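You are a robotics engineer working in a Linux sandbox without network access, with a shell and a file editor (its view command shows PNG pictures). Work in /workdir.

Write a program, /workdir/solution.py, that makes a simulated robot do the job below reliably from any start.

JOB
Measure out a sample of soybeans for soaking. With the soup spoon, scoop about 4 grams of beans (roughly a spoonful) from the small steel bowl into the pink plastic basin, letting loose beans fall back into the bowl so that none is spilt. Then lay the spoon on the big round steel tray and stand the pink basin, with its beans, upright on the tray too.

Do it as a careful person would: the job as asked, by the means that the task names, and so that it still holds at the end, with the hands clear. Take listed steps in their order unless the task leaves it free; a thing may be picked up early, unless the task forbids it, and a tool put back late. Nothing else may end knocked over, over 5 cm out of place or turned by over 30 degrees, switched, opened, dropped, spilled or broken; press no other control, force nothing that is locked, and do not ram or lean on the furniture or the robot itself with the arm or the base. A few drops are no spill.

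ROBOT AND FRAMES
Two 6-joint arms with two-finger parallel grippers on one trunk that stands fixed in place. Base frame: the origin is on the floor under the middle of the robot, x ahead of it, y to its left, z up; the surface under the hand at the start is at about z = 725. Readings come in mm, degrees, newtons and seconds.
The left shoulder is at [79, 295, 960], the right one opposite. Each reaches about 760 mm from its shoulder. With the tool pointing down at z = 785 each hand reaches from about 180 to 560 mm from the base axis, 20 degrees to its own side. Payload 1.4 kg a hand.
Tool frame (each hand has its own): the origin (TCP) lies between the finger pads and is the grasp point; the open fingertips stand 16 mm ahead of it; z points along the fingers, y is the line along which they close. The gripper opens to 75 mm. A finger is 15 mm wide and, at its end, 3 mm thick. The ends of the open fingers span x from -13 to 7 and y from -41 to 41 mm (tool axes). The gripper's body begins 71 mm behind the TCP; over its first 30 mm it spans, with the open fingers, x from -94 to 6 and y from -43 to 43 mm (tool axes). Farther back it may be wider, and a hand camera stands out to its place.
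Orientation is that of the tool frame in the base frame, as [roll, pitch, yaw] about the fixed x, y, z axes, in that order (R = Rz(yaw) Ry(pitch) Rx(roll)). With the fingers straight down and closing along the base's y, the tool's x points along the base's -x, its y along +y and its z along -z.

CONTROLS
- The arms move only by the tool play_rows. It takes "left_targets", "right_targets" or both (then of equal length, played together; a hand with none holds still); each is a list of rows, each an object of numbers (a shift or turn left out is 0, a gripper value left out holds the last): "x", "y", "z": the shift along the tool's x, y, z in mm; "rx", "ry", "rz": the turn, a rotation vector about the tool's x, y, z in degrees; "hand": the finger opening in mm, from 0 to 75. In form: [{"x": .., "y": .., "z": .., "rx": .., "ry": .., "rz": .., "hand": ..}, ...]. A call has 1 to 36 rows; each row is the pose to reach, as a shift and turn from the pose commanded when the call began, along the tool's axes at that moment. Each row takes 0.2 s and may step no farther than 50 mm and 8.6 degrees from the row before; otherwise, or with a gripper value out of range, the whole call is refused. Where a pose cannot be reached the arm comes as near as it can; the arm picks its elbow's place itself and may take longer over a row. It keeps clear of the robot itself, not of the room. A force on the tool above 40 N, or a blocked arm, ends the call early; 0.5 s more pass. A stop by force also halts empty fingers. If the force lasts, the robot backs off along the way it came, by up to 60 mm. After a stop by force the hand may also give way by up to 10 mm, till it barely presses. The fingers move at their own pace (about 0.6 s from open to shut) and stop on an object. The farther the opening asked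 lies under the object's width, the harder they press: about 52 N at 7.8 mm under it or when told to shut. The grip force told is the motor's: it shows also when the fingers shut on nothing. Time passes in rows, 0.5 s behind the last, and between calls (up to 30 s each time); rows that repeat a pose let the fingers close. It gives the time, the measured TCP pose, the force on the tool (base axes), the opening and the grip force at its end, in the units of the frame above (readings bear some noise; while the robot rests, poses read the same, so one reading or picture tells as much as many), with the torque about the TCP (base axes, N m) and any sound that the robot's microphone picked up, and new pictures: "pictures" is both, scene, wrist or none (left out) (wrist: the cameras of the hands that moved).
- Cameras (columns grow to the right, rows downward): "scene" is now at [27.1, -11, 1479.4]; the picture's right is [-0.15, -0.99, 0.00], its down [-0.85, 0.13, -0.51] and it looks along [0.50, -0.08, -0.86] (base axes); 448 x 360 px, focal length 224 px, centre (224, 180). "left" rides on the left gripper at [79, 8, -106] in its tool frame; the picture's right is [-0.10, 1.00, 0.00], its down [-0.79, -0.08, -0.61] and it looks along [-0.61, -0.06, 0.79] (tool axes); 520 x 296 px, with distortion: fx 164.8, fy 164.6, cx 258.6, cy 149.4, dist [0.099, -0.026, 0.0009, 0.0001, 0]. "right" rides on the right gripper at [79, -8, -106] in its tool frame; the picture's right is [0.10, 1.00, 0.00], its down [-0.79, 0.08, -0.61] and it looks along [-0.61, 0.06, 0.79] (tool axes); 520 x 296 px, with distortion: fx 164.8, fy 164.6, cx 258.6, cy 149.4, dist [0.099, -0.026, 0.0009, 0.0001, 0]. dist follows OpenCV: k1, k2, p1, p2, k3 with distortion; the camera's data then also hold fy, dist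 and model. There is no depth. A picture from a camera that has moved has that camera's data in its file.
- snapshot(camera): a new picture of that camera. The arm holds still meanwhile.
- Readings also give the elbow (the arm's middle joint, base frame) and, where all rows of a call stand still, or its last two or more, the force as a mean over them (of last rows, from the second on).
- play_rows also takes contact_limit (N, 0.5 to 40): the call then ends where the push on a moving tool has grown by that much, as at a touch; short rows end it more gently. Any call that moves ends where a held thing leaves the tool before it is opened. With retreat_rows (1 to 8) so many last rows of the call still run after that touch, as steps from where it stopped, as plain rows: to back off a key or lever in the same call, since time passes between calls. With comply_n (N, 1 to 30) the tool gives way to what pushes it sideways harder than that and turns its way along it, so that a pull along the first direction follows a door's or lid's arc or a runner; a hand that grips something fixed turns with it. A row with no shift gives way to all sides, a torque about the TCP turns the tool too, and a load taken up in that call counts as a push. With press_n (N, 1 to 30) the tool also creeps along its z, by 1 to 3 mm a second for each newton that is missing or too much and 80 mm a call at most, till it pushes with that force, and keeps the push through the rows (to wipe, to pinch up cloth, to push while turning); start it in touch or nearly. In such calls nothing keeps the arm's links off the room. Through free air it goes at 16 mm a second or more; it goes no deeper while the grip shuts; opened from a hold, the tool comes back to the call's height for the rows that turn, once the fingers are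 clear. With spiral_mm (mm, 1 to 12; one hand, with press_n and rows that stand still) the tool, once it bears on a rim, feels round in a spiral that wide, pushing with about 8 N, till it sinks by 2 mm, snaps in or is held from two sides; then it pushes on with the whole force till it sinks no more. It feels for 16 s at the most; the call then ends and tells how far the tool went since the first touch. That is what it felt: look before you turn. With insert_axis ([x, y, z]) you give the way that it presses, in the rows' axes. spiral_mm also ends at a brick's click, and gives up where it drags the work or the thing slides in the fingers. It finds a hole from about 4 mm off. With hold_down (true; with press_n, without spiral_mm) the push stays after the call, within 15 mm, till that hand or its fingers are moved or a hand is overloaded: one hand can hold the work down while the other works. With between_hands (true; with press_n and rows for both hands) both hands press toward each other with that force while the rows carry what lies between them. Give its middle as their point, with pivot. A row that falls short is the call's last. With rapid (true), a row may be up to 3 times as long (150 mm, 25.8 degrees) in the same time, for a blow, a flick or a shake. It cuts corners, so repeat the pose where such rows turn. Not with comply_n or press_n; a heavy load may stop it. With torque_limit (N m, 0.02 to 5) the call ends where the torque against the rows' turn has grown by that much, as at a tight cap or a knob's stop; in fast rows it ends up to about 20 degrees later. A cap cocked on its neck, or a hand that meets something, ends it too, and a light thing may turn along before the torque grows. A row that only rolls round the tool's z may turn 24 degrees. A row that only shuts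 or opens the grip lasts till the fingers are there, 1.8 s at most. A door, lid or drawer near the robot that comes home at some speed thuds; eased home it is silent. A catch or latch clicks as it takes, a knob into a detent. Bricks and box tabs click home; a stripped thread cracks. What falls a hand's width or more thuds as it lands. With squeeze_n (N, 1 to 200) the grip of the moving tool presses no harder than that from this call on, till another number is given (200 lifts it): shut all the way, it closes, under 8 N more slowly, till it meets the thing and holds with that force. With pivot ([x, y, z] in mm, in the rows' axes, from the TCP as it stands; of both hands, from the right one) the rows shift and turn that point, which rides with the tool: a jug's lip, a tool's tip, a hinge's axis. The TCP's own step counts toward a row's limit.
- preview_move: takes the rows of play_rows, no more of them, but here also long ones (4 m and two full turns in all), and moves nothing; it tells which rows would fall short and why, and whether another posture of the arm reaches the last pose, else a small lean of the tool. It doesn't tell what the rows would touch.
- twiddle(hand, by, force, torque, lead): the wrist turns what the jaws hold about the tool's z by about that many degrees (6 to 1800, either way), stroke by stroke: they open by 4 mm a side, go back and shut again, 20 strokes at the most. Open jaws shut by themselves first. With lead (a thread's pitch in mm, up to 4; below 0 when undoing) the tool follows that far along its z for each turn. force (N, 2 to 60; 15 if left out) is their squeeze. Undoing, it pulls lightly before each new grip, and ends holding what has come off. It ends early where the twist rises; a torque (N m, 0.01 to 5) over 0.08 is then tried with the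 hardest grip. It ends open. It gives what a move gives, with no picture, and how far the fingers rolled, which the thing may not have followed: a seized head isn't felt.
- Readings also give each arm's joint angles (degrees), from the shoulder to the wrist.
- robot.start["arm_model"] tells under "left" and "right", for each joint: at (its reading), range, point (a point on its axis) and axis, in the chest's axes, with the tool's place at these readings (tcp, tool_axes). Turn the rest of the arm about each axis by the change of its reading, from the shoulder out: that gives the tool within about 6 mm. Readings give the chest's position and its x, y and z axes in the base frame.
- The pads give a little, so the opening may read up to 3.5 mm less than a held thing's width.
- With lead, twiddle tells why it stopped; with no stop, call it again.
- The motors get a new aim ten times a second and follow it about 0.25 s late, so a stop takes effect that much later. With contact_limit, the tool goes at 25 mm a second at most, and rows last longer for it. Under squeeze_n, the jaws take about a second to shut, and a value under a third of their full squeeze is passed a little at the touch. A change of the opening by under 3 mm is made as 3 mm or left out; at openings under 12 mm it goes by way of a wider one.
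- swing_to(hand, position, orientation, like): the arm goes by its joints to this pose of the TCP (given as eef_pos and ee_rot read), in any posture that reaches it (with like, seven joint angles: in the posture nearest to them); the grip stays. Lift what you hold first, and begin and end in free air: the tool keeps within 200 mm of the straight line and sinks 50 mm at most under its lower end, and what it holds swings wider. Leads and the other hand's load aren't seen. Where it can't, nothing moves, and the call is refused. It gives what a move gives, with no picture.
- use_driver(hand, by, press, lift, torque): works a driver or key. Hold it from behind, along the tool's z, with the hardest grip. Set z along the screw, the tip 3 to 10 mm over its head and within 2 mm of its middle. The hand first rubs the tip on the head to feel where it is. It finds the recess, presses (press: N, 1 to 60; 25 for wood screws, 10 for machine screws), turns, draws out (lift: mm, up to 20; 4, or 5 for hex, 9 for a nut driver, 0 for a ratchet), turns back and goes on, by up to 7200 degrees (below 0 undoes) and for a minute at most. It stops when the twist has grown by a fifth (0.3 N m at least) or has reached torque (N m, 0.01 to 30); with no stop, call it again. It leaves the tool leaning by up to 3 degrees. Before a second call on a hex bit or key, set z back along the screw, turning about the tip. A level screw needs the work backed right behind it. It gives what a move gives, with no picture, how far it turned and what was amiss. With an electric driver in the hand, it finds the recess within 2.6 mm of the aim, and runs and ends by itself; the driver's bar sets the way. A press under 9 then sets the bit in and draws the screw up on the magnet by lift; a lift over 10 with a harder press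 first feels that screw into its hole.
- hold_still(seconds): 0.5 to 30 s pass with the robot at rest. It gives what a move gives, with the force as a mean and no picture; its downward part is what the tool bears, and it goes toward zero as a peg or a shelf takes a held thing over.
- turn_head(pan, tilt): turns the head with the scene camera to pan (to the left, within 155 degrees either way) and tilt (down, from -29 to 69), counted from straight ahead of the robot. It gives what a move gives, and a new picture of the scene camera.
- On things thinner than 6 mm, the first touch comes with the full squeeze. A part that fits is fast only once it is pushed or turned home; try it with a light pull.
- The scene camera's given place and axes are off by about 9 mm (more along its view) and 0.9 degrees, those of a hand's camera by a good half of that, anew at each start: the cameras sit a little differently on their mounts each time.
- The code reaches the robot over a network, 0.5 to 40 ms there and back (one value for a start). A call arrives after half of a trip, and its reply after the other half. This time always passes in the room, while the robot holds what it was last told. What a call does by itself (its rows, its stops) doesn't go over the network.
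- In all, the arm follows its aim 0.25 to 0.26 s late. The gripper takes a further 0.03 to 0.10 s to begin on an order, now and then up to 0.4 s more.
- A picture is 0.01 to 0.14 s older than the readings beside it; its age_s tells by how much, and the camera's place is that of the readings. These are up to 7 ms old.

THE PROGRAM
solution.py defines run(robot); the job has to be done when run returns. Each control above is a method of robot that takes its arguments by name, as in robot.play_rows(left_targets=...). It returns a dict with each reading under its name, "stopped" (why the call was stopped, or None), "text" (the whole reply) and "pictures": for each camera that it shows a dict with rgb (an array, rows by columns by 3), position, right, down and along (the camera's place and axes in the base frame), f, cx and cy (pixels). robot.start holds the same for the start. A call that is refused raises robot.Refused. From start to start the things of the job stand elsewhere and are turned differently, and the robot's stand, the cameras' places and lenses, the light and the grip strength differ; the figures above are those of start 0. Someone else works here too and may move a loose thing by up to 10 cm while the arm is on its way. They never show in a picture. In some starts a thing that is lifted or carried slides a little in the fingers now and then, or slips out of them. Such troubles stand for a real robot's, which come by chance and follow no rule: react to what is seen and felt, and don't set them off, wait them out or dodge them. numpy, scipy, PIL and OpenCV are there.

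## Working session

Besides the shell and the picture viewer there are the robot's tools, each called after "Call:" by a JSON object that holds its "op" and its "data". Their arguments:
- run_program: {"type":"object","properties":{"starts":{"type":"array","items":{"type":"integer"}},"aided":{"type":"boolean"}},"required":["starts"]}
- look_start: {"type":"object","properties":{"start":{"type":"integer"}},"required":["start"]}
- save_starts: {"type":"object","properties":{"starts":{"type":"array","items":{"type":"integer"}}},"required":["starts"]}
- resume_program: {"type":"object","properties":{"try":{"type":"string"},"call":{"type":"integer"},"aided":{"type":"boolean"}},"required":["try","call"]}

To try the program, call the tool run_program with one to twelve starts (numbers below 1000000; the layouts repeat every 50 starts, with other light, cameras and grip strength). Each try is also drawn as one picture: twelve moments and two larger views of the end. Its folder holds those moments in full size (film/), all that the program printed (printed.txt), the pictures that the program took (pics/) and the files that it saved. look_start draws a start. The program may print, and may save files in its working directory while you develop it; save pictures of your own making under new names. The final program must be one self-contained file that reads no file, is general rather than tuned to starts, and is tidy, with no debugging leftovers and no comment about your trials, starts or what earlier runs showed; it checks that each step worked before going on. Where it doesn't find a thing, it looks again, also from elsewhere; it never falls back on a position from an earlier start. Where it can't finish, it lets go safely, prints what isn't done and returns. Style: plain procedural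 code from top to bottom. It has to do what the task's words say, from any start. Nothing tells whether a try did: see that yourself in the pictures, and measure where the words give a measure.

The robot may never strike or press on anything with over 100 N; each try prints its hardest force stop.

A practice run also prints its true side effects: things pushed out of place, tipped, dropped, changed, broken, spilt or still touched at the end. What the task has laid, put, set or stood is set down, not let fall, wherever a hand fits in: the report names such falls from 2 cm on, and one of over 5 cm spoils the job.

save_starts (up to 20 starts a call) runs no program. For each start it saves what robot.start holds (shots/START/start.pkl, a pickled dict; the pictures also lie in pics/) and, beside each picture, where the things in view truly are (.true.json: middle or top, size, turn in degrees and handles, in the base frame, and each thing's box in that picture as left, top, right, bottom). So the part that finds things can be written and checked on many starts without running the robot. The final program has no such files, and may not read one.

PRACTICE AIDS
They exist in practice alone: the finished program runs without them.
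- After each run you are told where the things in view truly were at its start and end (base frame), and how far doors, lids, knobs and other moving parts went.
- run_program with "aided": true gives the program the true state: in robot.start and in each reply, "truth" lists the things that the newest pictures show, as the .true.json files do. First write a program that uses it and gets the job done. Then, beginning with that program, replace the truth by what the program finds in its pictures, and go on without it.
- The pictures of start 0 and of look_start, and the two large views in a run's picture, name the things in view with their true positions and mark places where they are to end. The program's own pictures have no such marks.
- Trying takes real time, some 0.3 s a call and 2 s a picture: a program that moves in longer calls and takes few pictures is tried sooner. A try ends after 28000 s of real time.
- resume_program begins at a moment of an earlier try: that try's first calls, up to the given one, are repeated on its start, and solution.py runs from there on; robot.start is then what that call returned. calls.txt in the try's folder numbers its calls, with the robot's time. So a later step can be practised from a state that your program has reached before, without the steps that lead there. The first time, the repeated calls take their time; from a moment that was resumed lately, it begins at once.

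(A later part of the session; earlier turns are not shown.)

View /workdir/dev/m0.png

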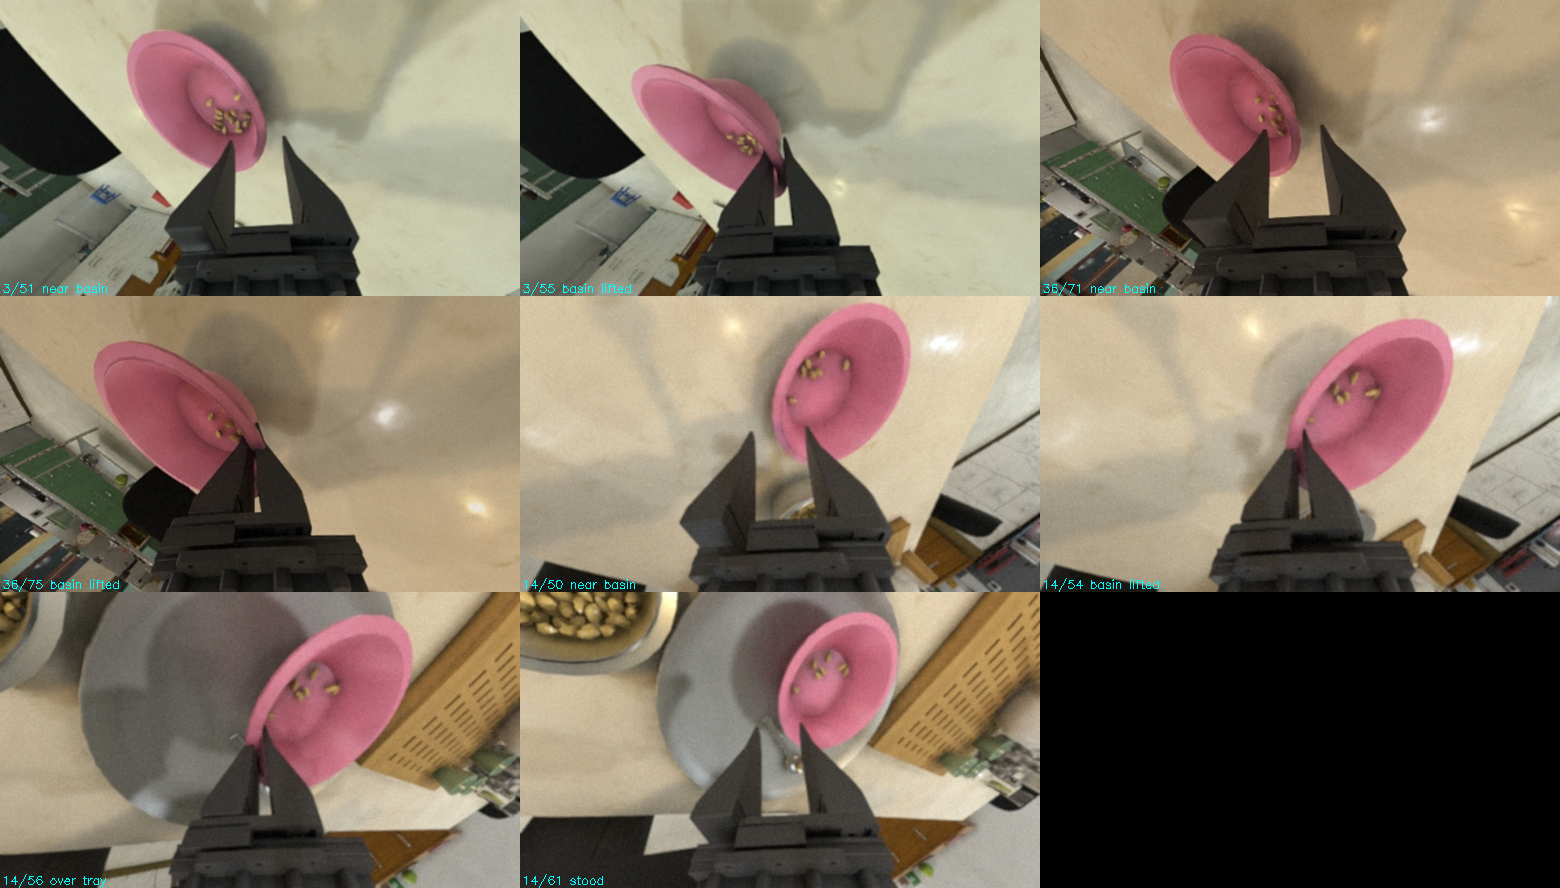

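```bash
cd /workdir; ls; ls src dev runs | head -120; wc -l src/*.py; cat dev/build.sh; cat src/devtail.py 2>/dev/null || cat dev/devtail.py
```

```text
dev
pics
runs
shots
solution.py
src
start0
dev:
a1.py
a10.py
a11.py
a12.py
a13.py
a14.py
a2.py
a3.py
a4.py
a5.py
a6.py
a6b.py
a7.py
a8.py
a9.py
base.py
build.sh
cal.pkl
cam.py
cnt.py
dry.py
dry2.py
dry3.py
fit.py
kin.py
m0.png
m1.png
m2.png
m3.png
m4.png
mont.py
strip.py
t1.py
t10.py
t11.py
t12.py
t13.py
t14.py
t15.py
t2.py
t3.py
t4.py
t5.py
t6.py
t7.py
t8.py
t9.py
tab.py
tags.py
v.png
v1.py
v2.py
v3.py
v4.py
v5.py
v6.py
v7.py
v8.py
vt.py

runs:
002_start1
005_start0
006_start0
007_start18
008_start18
009_start18
010_start0
010_start13
010_start4
011_start18
012_start18
013_start14
013_start27
013_start34
013_start4
013_start40
013_start44
014_start0
015_start14
015_start19
015_start24
015_start26
015_start36
015_start9
016_start14
016_start26
016_start36
016_start44
017_start14
017_start26
017_start27
017_start36
017_start40
017_start44
018_start40
019_start26
020_start10
020_start11
020_start12
020_start15
020_start16
020_start17
020_start2
020_start3
020_start5
020_start6
020_start7
020_start8
021_start0
021_start14
021_start15
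021_start3
021_start30
021_start36
022_start19
023_start36

src:
  312 src/core.py
   23 src/devtail.py
  513 src/main.py
  225 src/vision.py
 1073 total
cd /workdir; cat src/core.py src/vision.py src/main.py $1 src/devtail.py > solution.py


import pickle, builtins
np.set_printoptions(precision=1, suppress=True, linewidth=170)
_LOG = []; _DBG = open("dbg.txt", "w"); _TAG = [""]
def dbg(*a): builtins.print(*a, file=_DBG, flush=True)
def tag(t): _TAG[0] = t
class _Proxy:
    def __init__(s, r): s.r = r; s.start = r.start; s.Refused = r.Refused; _LOG.append(("start", None, r.start)); s.truth = {t["name"]: t for t in r.start.get("truth", [])}
    def __getattr__(s, name):
        def call(**k):
            r = getattr(s.r, name)(**k); _LOG.append((_TAG[0], dict(getattr(now, "places", {})), r))
            s.truth.update({t["name"]: t for t in r.get("truth", [])})
            dbg(f"[{len(_LOG)-1}] {name} {_TAG[0]} t={r.get('time_s')} p={r.get('left_eef_pos')} F={r.get('left_wrist_force')} w={r.get('left_grip_width')}" + (f" STOP {r['stopped']}" if r.get("stopped") else ""))
            if r.get("stopped") or "short" in r.get("text", "") or "sound" in r.get("text", "") or "heard" in r.get("text", ""): dbg("   TEXT", [l for l in r["text"].split("\n") if not l.startswith(("left_", "right_", "chest", "head", "time_s", "left joints"))])
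            return r
        return call
_run = run
def run(robot):
    try: _run(_Proxy(robot))
    except Exception:
        import traceback; dbg(traceback.format_exc()); raise
    finally: pickle.dump(_LOG, open("log.pkl", "wb"))
```

```bash
cd /workdir; cat src/core.py
```

```text
from functools import lru_cache
from types import SimpleNamespace

import cv2
import numpy as np
from scipy import ndimage
from scipy.spatial.transform import Rotation

# Lengths are in mm and angles in degrees. A pose is a 4 x 4 matrix.
TABLE = 725.0
TRAY_FLOOR = TABLE + 4

# The round things: the rim's height and the radii of its clear edges, the outer one first.
HEIGHT = {"bowl": 60.0, "basin": 51.0, "tray": 19.0}
RADII = {"bowl": (68.0, 60.0), "basin": (77.0,), "tray": (171.0,)}
BASIN_FLOOR, BASIN_SLOPE = 49.0, 22.0

# The spoon's frame lies under its middle, x toward the dish and z up.
TIP = np.array([67.5, 0.0, 13.0])

# A soybean weighs about half a gram.
BEANS_WANTED = 8
BEAN_AREA = 55.0

# The left arm: shoulder, joint ranges less a margin, and the lag of each joint by friction.
SHOULDER = np.array([60.0, 300.0, 960.0])
LOWEST = np.array([-145, -85, 28, -86, 10, -116.0])
HIGHEST = np.array([170, 115, 172, 86, 170, 116.0])
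LAG = np.array([0.2, 0.65, 0.5, 0.3, 0.25, 0.25])

# What is known: the last reading, the commanded and the wanted tool pose, the round things' places, the lying
# spoon's pose, the name of what is held and the tool's pose in that thing's frame.
now = SimpleNamespace(robot=None, reading=None, command=None, aim=None, places={}, spoon=None, held=None, grip=None)


class Failed(Exception):
    """The job cannot go on."""


class Interrupted(Exception):
    """A step has to begin again: the arm met something, lost what it held or does not see what it expected."""


# ---------------------------------------------------------------- geometry

def rx(angle):
    c, s = np.cos(np.radians(angle)), np.sin(np.radians(angle))
    return np.array([[1, 0, 0], [0, c, -s], [0, s, c]])


def ry(angle):
    c, s = np.cos(np.radians(angle)), np.sin(np.radians(angle))
    return np.array([[c, 0, s], [0, 1, 0], [-s, 0, c]])


def rz(angle):
    c, s = np.cos(np.radians(angle)), np.sin(np.radians(angle))
    return np.array([[c, -s, 0], [s, c, 0], [0, 0, 1]])


def pose(position, rotation):
    result = np.eye(4)
    result[:3, :3], result[:3, 3] = rotation, position
    return result


def upright(position, heading, z=TABLE):
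    return pose([position[0], position[1], z], rz(heading))


def raised(place, height):
    return pose(place[:3, 3] + [0, 0, height], place[:3, :3])


def apply(place, points):
    return np.asarray(points) @ place[:3, :3].T + place[:3, 3]


def toward(heading):
    return rz(heading)[:, 0]


def bearing(vector):
    return np.degrees(np.arctan2(vector[1], vector[0]))


def outward(point):
    """The heading from the left shoulder to a point."""
    return bearing(point - SHOULDER)


def flat_distance(a, b):
    return np.hypot(a[..., 0] - b[..., 0], a[..., 1] - b[..., 1])


def turn_between(a, b):
    return np.degrees(np.arccos(np.clip((np.sum(a[:3, :3] * b[:3, :3]) - 1) / 2, -1, 1)))


def downward(heading, tilt=0.0, lean=0.0):
    """Fingers down with the camera's side toward heading, tilted that way and leant sideways."""
    return rz(heading) @ rx(lean) @ ry(-tilt) @ np.diag([1.0, -1.0, -1.0])


def between(a, b, step, turn):
    """Poses along the straight way from a to b, without a."""
    vector = Rotation.from_matrix(a[:3, :3].T @ b[:3, :3]).as_rotvec()
    count = int(np.ceil(max(np.linalg.norm(b[:3, 3] - a[:3, 3]) / step, turn_between(a, b) / turn, 1)))
    return [pose(a[:3, 3] + (b[:3, 3] - a[:3, 3]) * part,
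                 a[:3, :3] @ Rotation.from_rotvec(vector * part).as_matrix())
            for part in np.arange(1, count + 1) / count]


def ring(radius, z, count=24, stretch=1.0, phase=0.0):
    """Points of a level circle, or of an ellipse stretched along x."""
    angles = np.arange(count) * 2 * np.pi / count + phase
    return np.c_[stretch * radius * np.cos(angles), radius * np.sin(angles), np.full(count, z)]


def dish_ring(grow=0.0, count=24, phase=0.0):
    """The rim of the spoon's dish, in the spoon's frame."""
    return ring(19.8 + grow, 13, count, (26 + grow) / (19.8 + grow), phase) + [41.5, 0, 0]


def skin(name):
    """Points on the outside of a thing, in its own frame."""
    if name == "spoon":
        return np.concatenate([dish_ring(0, 8), [(41.5, 0, 0), (0, 0, 10), (-35, 0, 10), (-67.5, 0, 10)]])
    return np.concatenate([ring(RADII[name][0], HEIGHT[name]), ring(RADII[name][0] - 25, 0)])


# ---------------------------------------------------------------- the left arm

def tool_at(joints):
    swing, shoulder, elbow, wrist, side, roll = joints
    point = ([20, 0, 0] + 264 * ry(shoulder)[:, 2] + 252.2 * ry(shoulder + elbow - 13.77)[:, 2]
             + 74 * ry(shoulder + elbow + wrist)[:, 2])
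    rotation = rz(-swing) @ ry(shoulder + elbow + wrist) @ rx(90 - side) @ rz(-roll)
    return pose(SHOULDER + rz(-swing) @ point + rotation @ [44, 0, 166.5], rotation)


def joints_for(tool):
    """The joint angles that put the tool there, or None."""
    centre = apply(tool, [-44, 0, -166.5]) - SHOULDER
    swing = -bearing(centre)
    axes, centre = rz(swing) @ tool[:3, :3], rz(swing) @ centre
    pitch = np.degrees(np.arctan2(axes[0, 2], axes[2, 2])) % 360
    out, _, up = centre - [20, 0, 0] - 74 * ry(pitch)[:, 2]
    cosine = (out ** 2 + up ** 2 - 264 ** 2 - 252.2 ** 2) / (2 * 264 * 252.2)
    if abs(cosine) > 1:
        return None
    shoulder = bearing([up, out]) - bearing([264 + 252.2 * cosine, 252.2 * np.sqrt(1 - cosine ** 2)])
    elbow = np.degrees(np.arccos(cosine)) + 13.77
    joints = np.array([swing, shoulder, elbow, pitch - shoulder - elbow,
                       np.degrees(np.arccos(np.clip(-axes[1, 2], -1, 1))), bearing(ry(pitch)[:, 0] @ axes)])
    return joints if (joints > LOWEST).all() and (joints < HIGHEST).all() else None


def reachable(tools):
    return all(joints_for(tool) is not None for tool in tools)


@lru_cache(maxsize=None)
def hand_points(opening):
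    """Points on the skin of the fingers, the gripper, the wrist and the camera, in the tool's frame."""
    points = []
    for z, back, thick in ((16, -10, 3), (0, -26, 8), (-18, -48, 15), (-35, -72, 24), (-52, -96, 32), (-85, -96, 32)):
        for x in np.linspace(back, 6, 2 + int(-back / 25)):
            points += [(x, side * (opening / 2 + out), z) for side in (-1, 1) for out in (0, thick)]
    for angle in range(0, 360, 45):
        points += [[-44, 0, z] + 45 * toward(angle) for z in (-120, -170, -215)]
        points += [[90, 8, -120] + 22 * turn @ toward(angle) for turn in (np.eye(3), rx(90))]
    return np.array(points + [(20, 8, -120), (50, 8, -120)], float)


def clearance(points, ignore=()):
    """How near the points come to the round things, the table and the robot's base plate."""
    points = np.reshape(points, (-1, 3))
    gaps = [np.maximum(points[:, 0] - 166, points[:, 2] - 850)]
    if "table" not in ignore:
        gaps.append(points[:, 2] - TABLE)
    for name, centre in now.places.items():
        if name not in ignore and name != now.held:
            out = flat_distance(points, centre) - RADII[name][0]
            out = np.abs(out + 10) - 10 if name == "tray" else out
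            up = points[:, 2] - TABLE - HEIGHT[name]
            gaps.append(np.where((out > 0) & (up > 0), np.hypot(out, up), np.maximum(out, up)))
    return np.min(gaps)


def room(tools, opening, ignore=()):
    """The hand's least clearance at these poses; very negative where one is out of reach."""
    if not reachable(tools):
        return -1000.0
    return clearance([apply(tool, hand_points(opening)) for tool in tools], ignore)


# ---------------------------------------------------------------- moving

def read_tool():
    reading = now.reading
    return pose(reading["left_eef_pos"], Rotation.from_euler("xyz", reading["left_ee_rot"], degrees=True).as_matrix())


def read_joints():
    return np.delete(now.reading["left_joint angles"], 2)


def read_opening():
    return round(now.reading["left_grip_width"])


def play(commands, opening=None):
    """Sends poses as rows. After an early end the arm's command is taken to be where it stands."""
    for first in range(0, len(commands), 36):
        rows = []
        for command in commands[first:first + 36]:
            change = np.linalg.inv(now.command) @ command
            numbers = [*change[:3, 3], *Rotation.from_matrix(change[:3, :3]).as_rotvec(degrees=True)]
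            rows.append(dict(zip(("x", "y", "z", "rx", "ry", "rz"), map(float, numbers))))
            if opening is not None:
                rows[-1]["hand"] = float(opening)
        now.reading = now.robot.play_rows(left_targets=rows)
        now.command = command
        if now.reading["stopped"]:
            now.command = now.aim = read_tool()
            raise Interrupted(now.reading["stopped"])


def follow(way, opening=None):
    """Runs through a list of joint angles, leading each joint by its lag."""
    commands, last, lead = [], read_joints(), np.zeros(6)
    for joints in way:
        lead = np.where(np.abs(joints - last) > 0.05, np.sign(joints - last) * LAG, lead)
        commands += between(commands[-1] if commands else now.command, tool_at(joints + lead), 48, 8.4)
        last = joints
    now.aim = tool_at(way[-1])
    play(commands, opening)
    dbg("   want", now.aim[:3, 3], "off", read_tool()[:3, 3] - now.aim[:3, 3])


def joint_way(stops, step=38.0, turn=7.0):
    """Evenly spaced joint angles through a list of postures, without the first."""
    way = []
    for start, goal in zip(stops, stops[1:]):
        tools = [tool_at(joints) for joints in np.linspace(start, goal, 9)]
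        count = 8 * max(max(np.linalg.norm(a[:3, 3] - b[:3, 3]) / step, turn_between(a, b) / turn)
                        for a, b in zip(tools, tools[1:]))
        way += list(np.linspace(start, goal, int(count) + 2)[1:])
    return way


def glide(tools, step=20.0, turn=4.0):
    """Moves the tool in straight lines through the given poses."""
    way = [joints_for(tool) for a, b in zip([now.aim] + tools, tools) for tool in between(a, b, step, turn)]
    if way[-1] is None:
        raise Interrupted("a pose is out of reach")
    follow([joints for joints in way if joints is not None])


def rise(height):
    """Moves the tool straight up, as far as the arm reaches."""
    tools = [raised(now.aim, up) for up in np.linspace(0, height, 6)[1:]]
    tools = [tool for tool in tools if reachable([tool])]
    if tools:
        glide(tools[-1:])


def travel(goal, opening=None):
    """Moves the tool to a pose through free air, in an arc as high as the things on the way ask for."""
    start, end = read_joints(), joints_for(goal)
    if end is None:
        raise Interrupted("a pose is out of reach")
    points = hand_points(max(read_opening(), opening or 0))
    if now.held:
        points = np.concatenate([points, apply(np.linalg.inv(now.grip), skin(now.held))])
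    ends = [apply(tool_at(joints), points) for joints in (start, end)]
    spare = [clearance(skin_at_end) - 4 for skin_at_end in ends]
    options = []
    for lift in (0, 5, 10, 16, 24, 34):
        up = np.array([0, -lift, 0, 0, 0, 0])
        way = joint_way([start, start + up, end + up, end] if lift else [start, end])
        worst = 0
        for joints in way:
            here = apply(tool_at(joints), points)
            away = [np.linalg.norm(here - skin_at_end, axis=1).mean() for skin_at_end in ends]
            worst = min(worst, clearance(here) - min(35, *(gap + 0.2 * far for gap, far in zip(spare, away))))
        options.append((worst, way))
        if worst == 0:
            break
    follow(max(options, key=lambda option: option[0])[1], opening)


def touch_down(tool):
    """Lowers the tool to a pose, and on till it or what it holds bears on the ground."""
    for depth in (7, 13, 19, 25):
        glide([raised(tool, -depth)], step=6)
        if read_tool()[2, 3] - now.aim[2, 3] > 2.5:
            return
    raise Interrupted("the hand finds no ground")


def set_fingers(opening):
    play([now.command] * 3, opening)
    return now.reading["left_grip_width"]


def let_go(opening):
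    now.held = None
    set_fingers(opening)
```

```bash
cd /workdir; cat src/vision.py
```

```text
# ---------------------------------------------------------------- seeing

def rim_outline(name):
    """The edges of a round thing's rim, as pairs of points close together."""
    return np.concatenate([np.stack([ring(radius, HEIGHT[name], 72, phase=phase) for phase in (0, 0.01)], 1)
                           for radius in RADII[name]])


def spoon_outline(tail=-66.0):
    """The edges of the spoon from its tip to tail, as pairs of points close together."""
    handle = [[(x, y, 12), (x + 0.3, y, 12)] for x in np.arange(13, tail, -4.0) for y in (-5.5, 5.5)]
    dish = np.stack([dish_ring(0, 44, phase) for phase in (0, 0.01)], 1)
    return np.concatenate([dish[dish[:, 0, 0] > 16.5], np.reshape(handle, (-1, 2, 3))])


def project(view, points):
    """Pixel columns and rows of points; far outside the picture where the camera cannot see them."""
    local = (np.asarray(points) - view.position) @ view.axes
    flat = local[..., :2] / np.maximum(local[..., 2:], 1e-6)
    square = np.sum(flat ** 2, -1, keepdims=True)
    pixels = flat * (1 + view.bend[0] * square + view.bend[1] * square ** 2) * view.focal + view.middle
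    return np.where(square < 3.5, pixels, -1000).astype(np.float32)


def sample(image, pixels):
    rows = pixels.reshape(-1, pixels.shape[-2], 2)
    return cv2.remap(np.float32(image), rows, None, cv2.INTER_LINEAR).reshape(pixels.shape[:-1] + image.shape[2:])


def shape_mask(view, points, grow=0):
    """The pixels covered by the convex hull of points."""
    mask = np.zeros(view.lab.shape[:2], np.uint8)
    pixels = project(view, points)
    pixels = pixels[pixels[:, 0] > -1000]
    if len(pixels) > 2:
        cv2.fillConvexPoly(mask, cv2.convexHull(np.round(pixels).astype(np.int32)), 1)
    return cv2.dilate(mask, np.ones((2 * grow + 1, 2 * grow + 1))) > 0


def edge_field(lab, blur):
    """Edge directions as doubled-angle vectors, of length near 1 at any clear edge."""
    smooth = cv2.GaussianBlur(lab * np.float32([1, 1.5, 1.5]), (0, 0), blur)
    down, right = np.gradient(smooth, axis=(0, 1))
    power = np.sum(right ** 2 + down ** 2, -1)
    field = np.stack([np.sum(right ** 2 - down ** 2, -1), np.sum(2 * right * down, -1)], -1)
    return field / (power + 10 * np.percentile(power[power > 0], 30) + 0.5)[..., None]


def make_view(shot, tool=None):
    """A picture with its camera; for the hand's camera the fingers' pixels are marked as not free."""
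    view = SimpleNamespace(
        position=np.array(shot["position"]), axes=np.array([shot["right"], shot["down"], shot["along"]]).T,
        focal=np.array([shot["f"], shot.get("fy", shot["f"])]), middle=np.array([shot["cx"], shot["cy"]]),
        bend=shot.get("dist", [0, 0]), rgb=shot["rgb"].astype(np.float32) / 255, tool=tool)
    view.lab = cv2.cvtColor(view.rgb, cv2.COLOR_RGB2Lab)
    view.edges = edge_field(view.lab, 0.8)
    view.free = np.zeros(view.lab.shape[:2], bool)
    view.free[2:-2, 2:-2] = True
    if tool is not None:
        points = hand_points(read_opening() + 1)
        points = points[(points[:, 0] < 10) & (points[:, 2] > -90)]
        for part in (points[:, 1] > 0, points[:, 1] < 0, points[:, 2] < -50):
            view.free &= ~shape_mask(view, apply(tool, points[part]), 6)
    return view


def look(camera):
    shot = now.robot.snapshot(camera=camera)["pictures"][camera]
    return make_view(shot, read_tool() if camera == "left" else None)


def top_view(view, free, near, reach, z, size):
    """The picture as seen from above on the level z, around near or over all the table: places, colours, visibility."""
    low, high = ((120, -480), (820, 540)) if near is None else (near[:2] - reach, near[:2] + reach)
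    x, y = np.meshgrid(np.arange(low[0], high[0], size), np.arange(low[1], high[1], size))
    cells = np.stack([x, y, np.full(x.shape, z)], -1)
    pixels = project(view, cells)
    return cells, sample(view.lab, pixels), sample(free, pixels) > 0.99


def outline_map(field, outline, size):
    """How well the outline, set at each cell of a top view, runs along edges."""
    reach = int(np.abs(outline[:, 0, :2]).max() / size) + 2
    kernel = np.zeros((2 * reach + 1, 2 * reach + 1, 2), np.float32)
    angle = 2 * np.radians(bearing((outline[:, 1] - outline[:, 0]).T))
    column, row = np.round(outline[:, 0, :2] / size).astype(int).T + reach
    np.add.at(kernel, (row, column), -np.c_[np.cos(angle), np.sin(angle)] / len(outline))
    return sum(cv2.filter2D(field[..., k], -1, kernel[..., k], borderType=cv2.BORDER_CONSTANT) for k in (0, 1))


def outline_match(view, free, outlines):
    """For outlines in the room: how well their visible parts run along edges, and the share that is visible."""
    pixels = project(view, outlines)
    along = pixels[..., 1, :] - pixels[..., 0, :]
    angle = 2 * np.arctan2(along[..., 1], along[..., 0])
    field, seen = sample(view.edges, pixels[..., 0, :]), sample(free, pixels[..., 0, :])
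    match = -seen * (field[..., 0] * np.cos(angle) + field[..., 1] * np.sin(angle))
    return match.sum(-1) / (seen.sum(-1) + 0.1 * seen.shape[-1]), seen.mean(-1)


def fit_outline(view, free, outline, start, spread, slack):
    """Shifts and turns an outline from the pose start till it matches the picture best.

    Spread and slack hold three shifts and three turns in the outline's own axes: how far to search, and how far
    to stray at a small cost. Gives the pose, the match and the share of the outline that is visible.
    """
    generator = np.random.default_rng(0)
    best = np.zeros((12, 6))
    for scale in np.geomspace(1, 0.04, 10):
        trials = np.concatenate([best, np.repeat(best, 30, 0) + generator.normal(size=(360, 6)) * spread * scale])
        turns = start[:3, :3] @ Rotation.from_rotvec(trials[:, 3:], degrees=True).as_matrix()
        shifts = apply(start, trials[:, :3])
        points = outline.reshape(-1, 3) @ turns.transpose(0, 2, 1) + shifts[:, None]
        match, seen = outline_match(view, free, points.reshape(len(trials), -1, 2, 3))
        order = np.argsort(0.01 * np.sum((trials / slack) ** 2, 1) - match)
        best = trials[order[:12]]
    return pose(shifts[order[0]], turns[order[0]]), match[order[0]], seen[order[0]]


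def find_round(view, name, near=None):
    """The middle of a round thing's foot, or None. It is sought on the whole table or around near."""
    radius, size, outline = RADII[name][0], 2.5, rim_outline(name)
    cells, lab, seen = top_view(view, view.free, near, radius + 120, TABLE + HEIGHT[name], size)
    if seen.sum() < 200:
        return None
    brightest = np.percentile(view.lab[view.free][:, 0], 70)
    light, red, yellow = np.moveaxis(lab, -1, 0)
    colour = {"basin": (red > 18) & (yellow < red),
              "bowl": (yellow > 0.3 * light + 3) & (yellow > 1.5 * red) & (light < 0.85 * brightest),
              "tray": light > 22}[name]
    span = np.linspace(-1, 1, int(1.3 * radius / size))
    inside = np.hypot(span, span[:, None]) < 1
    coloured, visible = (cv2.filter2D(np.float32(part), -1, inside / inside.sum()) for part in (colour & seen, seen))
    field = cv2.GaussianBlur(edge_field(lab, 1.0) * seen[..., None], (0, 0), 1.2)
    score = outline_map(field, outline, size) * np.minimum(2 * coloured / (visible + 0.1), 1)
    guess = upright(cells.reshape(-1, 3)[np.argmax(score)], 0)
    depth = 0 if view.tool is None else 7
    place, match, share = fit_outline(view, view.free, outline, guess, [6, 6, depth, 0, 0, 0], [100, 100, 10, 1, 1, 1])
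    dbg("   round", name, place[:3, 3], f"{score.max():.2f} {match:.2f} {share:.2f}"); now.debug = (score.max(), match, share)
    return place[:3, 3] if score.max() > 0.1 and match > 0.4 and share > 0.35 else None


def find_spoon(view, near=None):
    """The pose of the spoon where it lies, or None. It is sought on the whole table or around near."""
    free, outline = view.free.copy(), spoon_outline()
    size, depth = (2.5, 0) if view.tool is None else (2.0, 4)
    for name in {"bowl", "basin"} & set(now.places):
        free &= ~shape_mask(view, skin(name) + now.places[name], 1)
    cells, lab, seen = top_view(view, free, near, 190, TABLE + 12, size)
    if seen.sum() < 200:
        return None
    field = cv2.GaussianBlur(edge_field(lab, 0.8) * seen[..., None], (0, 0), 1.0)
    in_dish = outline[:, 0, 0] > 15
    guesses = []
    for heading in range(0, 360, 10):
        dish, handle = (outline_map(field, outline[part] @ rz(heading).T, size) for part in (in_dish, ~in_dish))
        score = np.maximum(dish, 0) * (np.maximum(handle, 0) + 0.1)
        guesses.append((score.max(), upright(cells.reshape(-1, 3)[np.argmax(score)], heading)))
    best, best_quality = None, 0.35
    for _, guess in sorted(guesses, key=lambda guess: -guess[0])[:3]:
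        place, match, share = fit_outline(view, free, outline, guess, [4, 3, depth, 0, 0, 4], [100, 100, 6, 1, 1, 100])
        # A steel dish is full of lights and darks, and the ground about it is plain.
        dish = view.lab[shape_mask(view, apply(place, dish_ring(-3))) & free]
        pixels = project(view, apply(place, np.delete(dish_ring(12, 60), range(22, 39), 0)))
        around = sample(view.lab, pixels)[sample(free, pixels) > 0.99]
        if match > 0.45 and share > 0.55 and min(len(around), len(dish)) > 15:
            ground = np.median(around, 0)
            quality = match - 0.7 * np.percentile(np.linalg.norm(around - ground, axis=1), 80) / ground[0]
            if quality > best_quality and dish[:, 0].std() > 0.12 * ground[0]:
                best, best_quality = place, quality
    dbg("   spoon", None if best is None else np.r_[best[:3, 3], bearing(best[:3, 0])], f"{best_quality:.2f}"); now.debug = (best_quality,)
    return None if best is None else upright(best[:3, 3], bearing(best[:3, 0]))


def find_grip(view):
    """The tool's pose in the frame of what it holds, sought around the last one known; None if nothing is there."""
    hinge = np.eye(4)
    if now.held == "spoon":
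        hinge[:3, 3] = now.grip[0, 3], 0, 12
        outline, spread, slack = spoon_outline(hinge[0, 3]), [7, 2, 2, 0, 5, 1.5], [15, 5, 3, 1, 10, 2]
    else:
        hinge[:3, 3] = now.grip[:3, 3]
        outline, spread, slack = rim_outline("basin"), [3, 3, 4, 4, 4, 3], [5, 5, 6, 8, 6, 5]
    start = view.tool @ np.linalg.inv(now.grip) @ hinge
    place, match, share = fit_outline(view, view.free, outline - hinge[:3, 3], start, spread, slack)
    dbg("   grip", (np.linalg.inv(start) @ place)[:3, 3], Rotation.from_matrix(start[:3, :3].T @ place[:3, :3]).as_rotvec(degrees=True), f"{match:.2f} {share:.2f}"); now.debug = (match, share)
    return hinge @ np.linalg.inv(place) @ view.tool if match > 0.33 and share > 0.35 else None


def bean_cover(view):
    """The area that beans cover on the basin's floor, or None where part of the floor is hidden."""
    centre, size = now.places["basin"], 0.7
    cells, _, seen = top_view(view, view.free, centre, 62, centre[2] + 6, size)
    floor = flat_distance(cells, centre) < BASIN_FLOOR + 7
    if seen[floor].mean() < 0.97:
        return None
    red, green, blue = np.moveaxis(sample(view.rgb, project(view, cells)), -1, 0)
    yellow = (green - blue) / (red + 0.02)
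    share = (yellow - np.median(yellow[floor])) / 0.45
    beans = ndimage.binary_dilation(ndimage.gaussian_filter(share, 1.5) > 0.35, iterations=4) & floor & seen
    return share[beans].sum() * size ** 2


def inspect():
    """Looks with the hand's camera and notes the grip and the round things nearby. Gives the view and their names."""
    view, found = look("left"), []
    if now.held:
        grip = find_grip(view)
        if grip is None:
            raise Interrupted(f"the {now.held} is not seen in the hand")
        now.grip = grip
        parts = [skin("basin")]
        if now.held == "spoon":
            parts = [dish_ring(3), [(x, y, 12) for x in (20, -67) for y in (-9, 9)]]
        for part in parts:
            view.free &= ~shape_mask(view, apply(view.tool @ np.linalg.inv(grip), part), 1)
    for name, known in list(now.places.items()):
        if name != now.held and flat_distance(known, view.position) < 160 + RADII[name][0]:
            centre = find_round(view, name, known)
            if centre is not None:
                now.places[name] = centre
                found.append(name)
    return view, found
```

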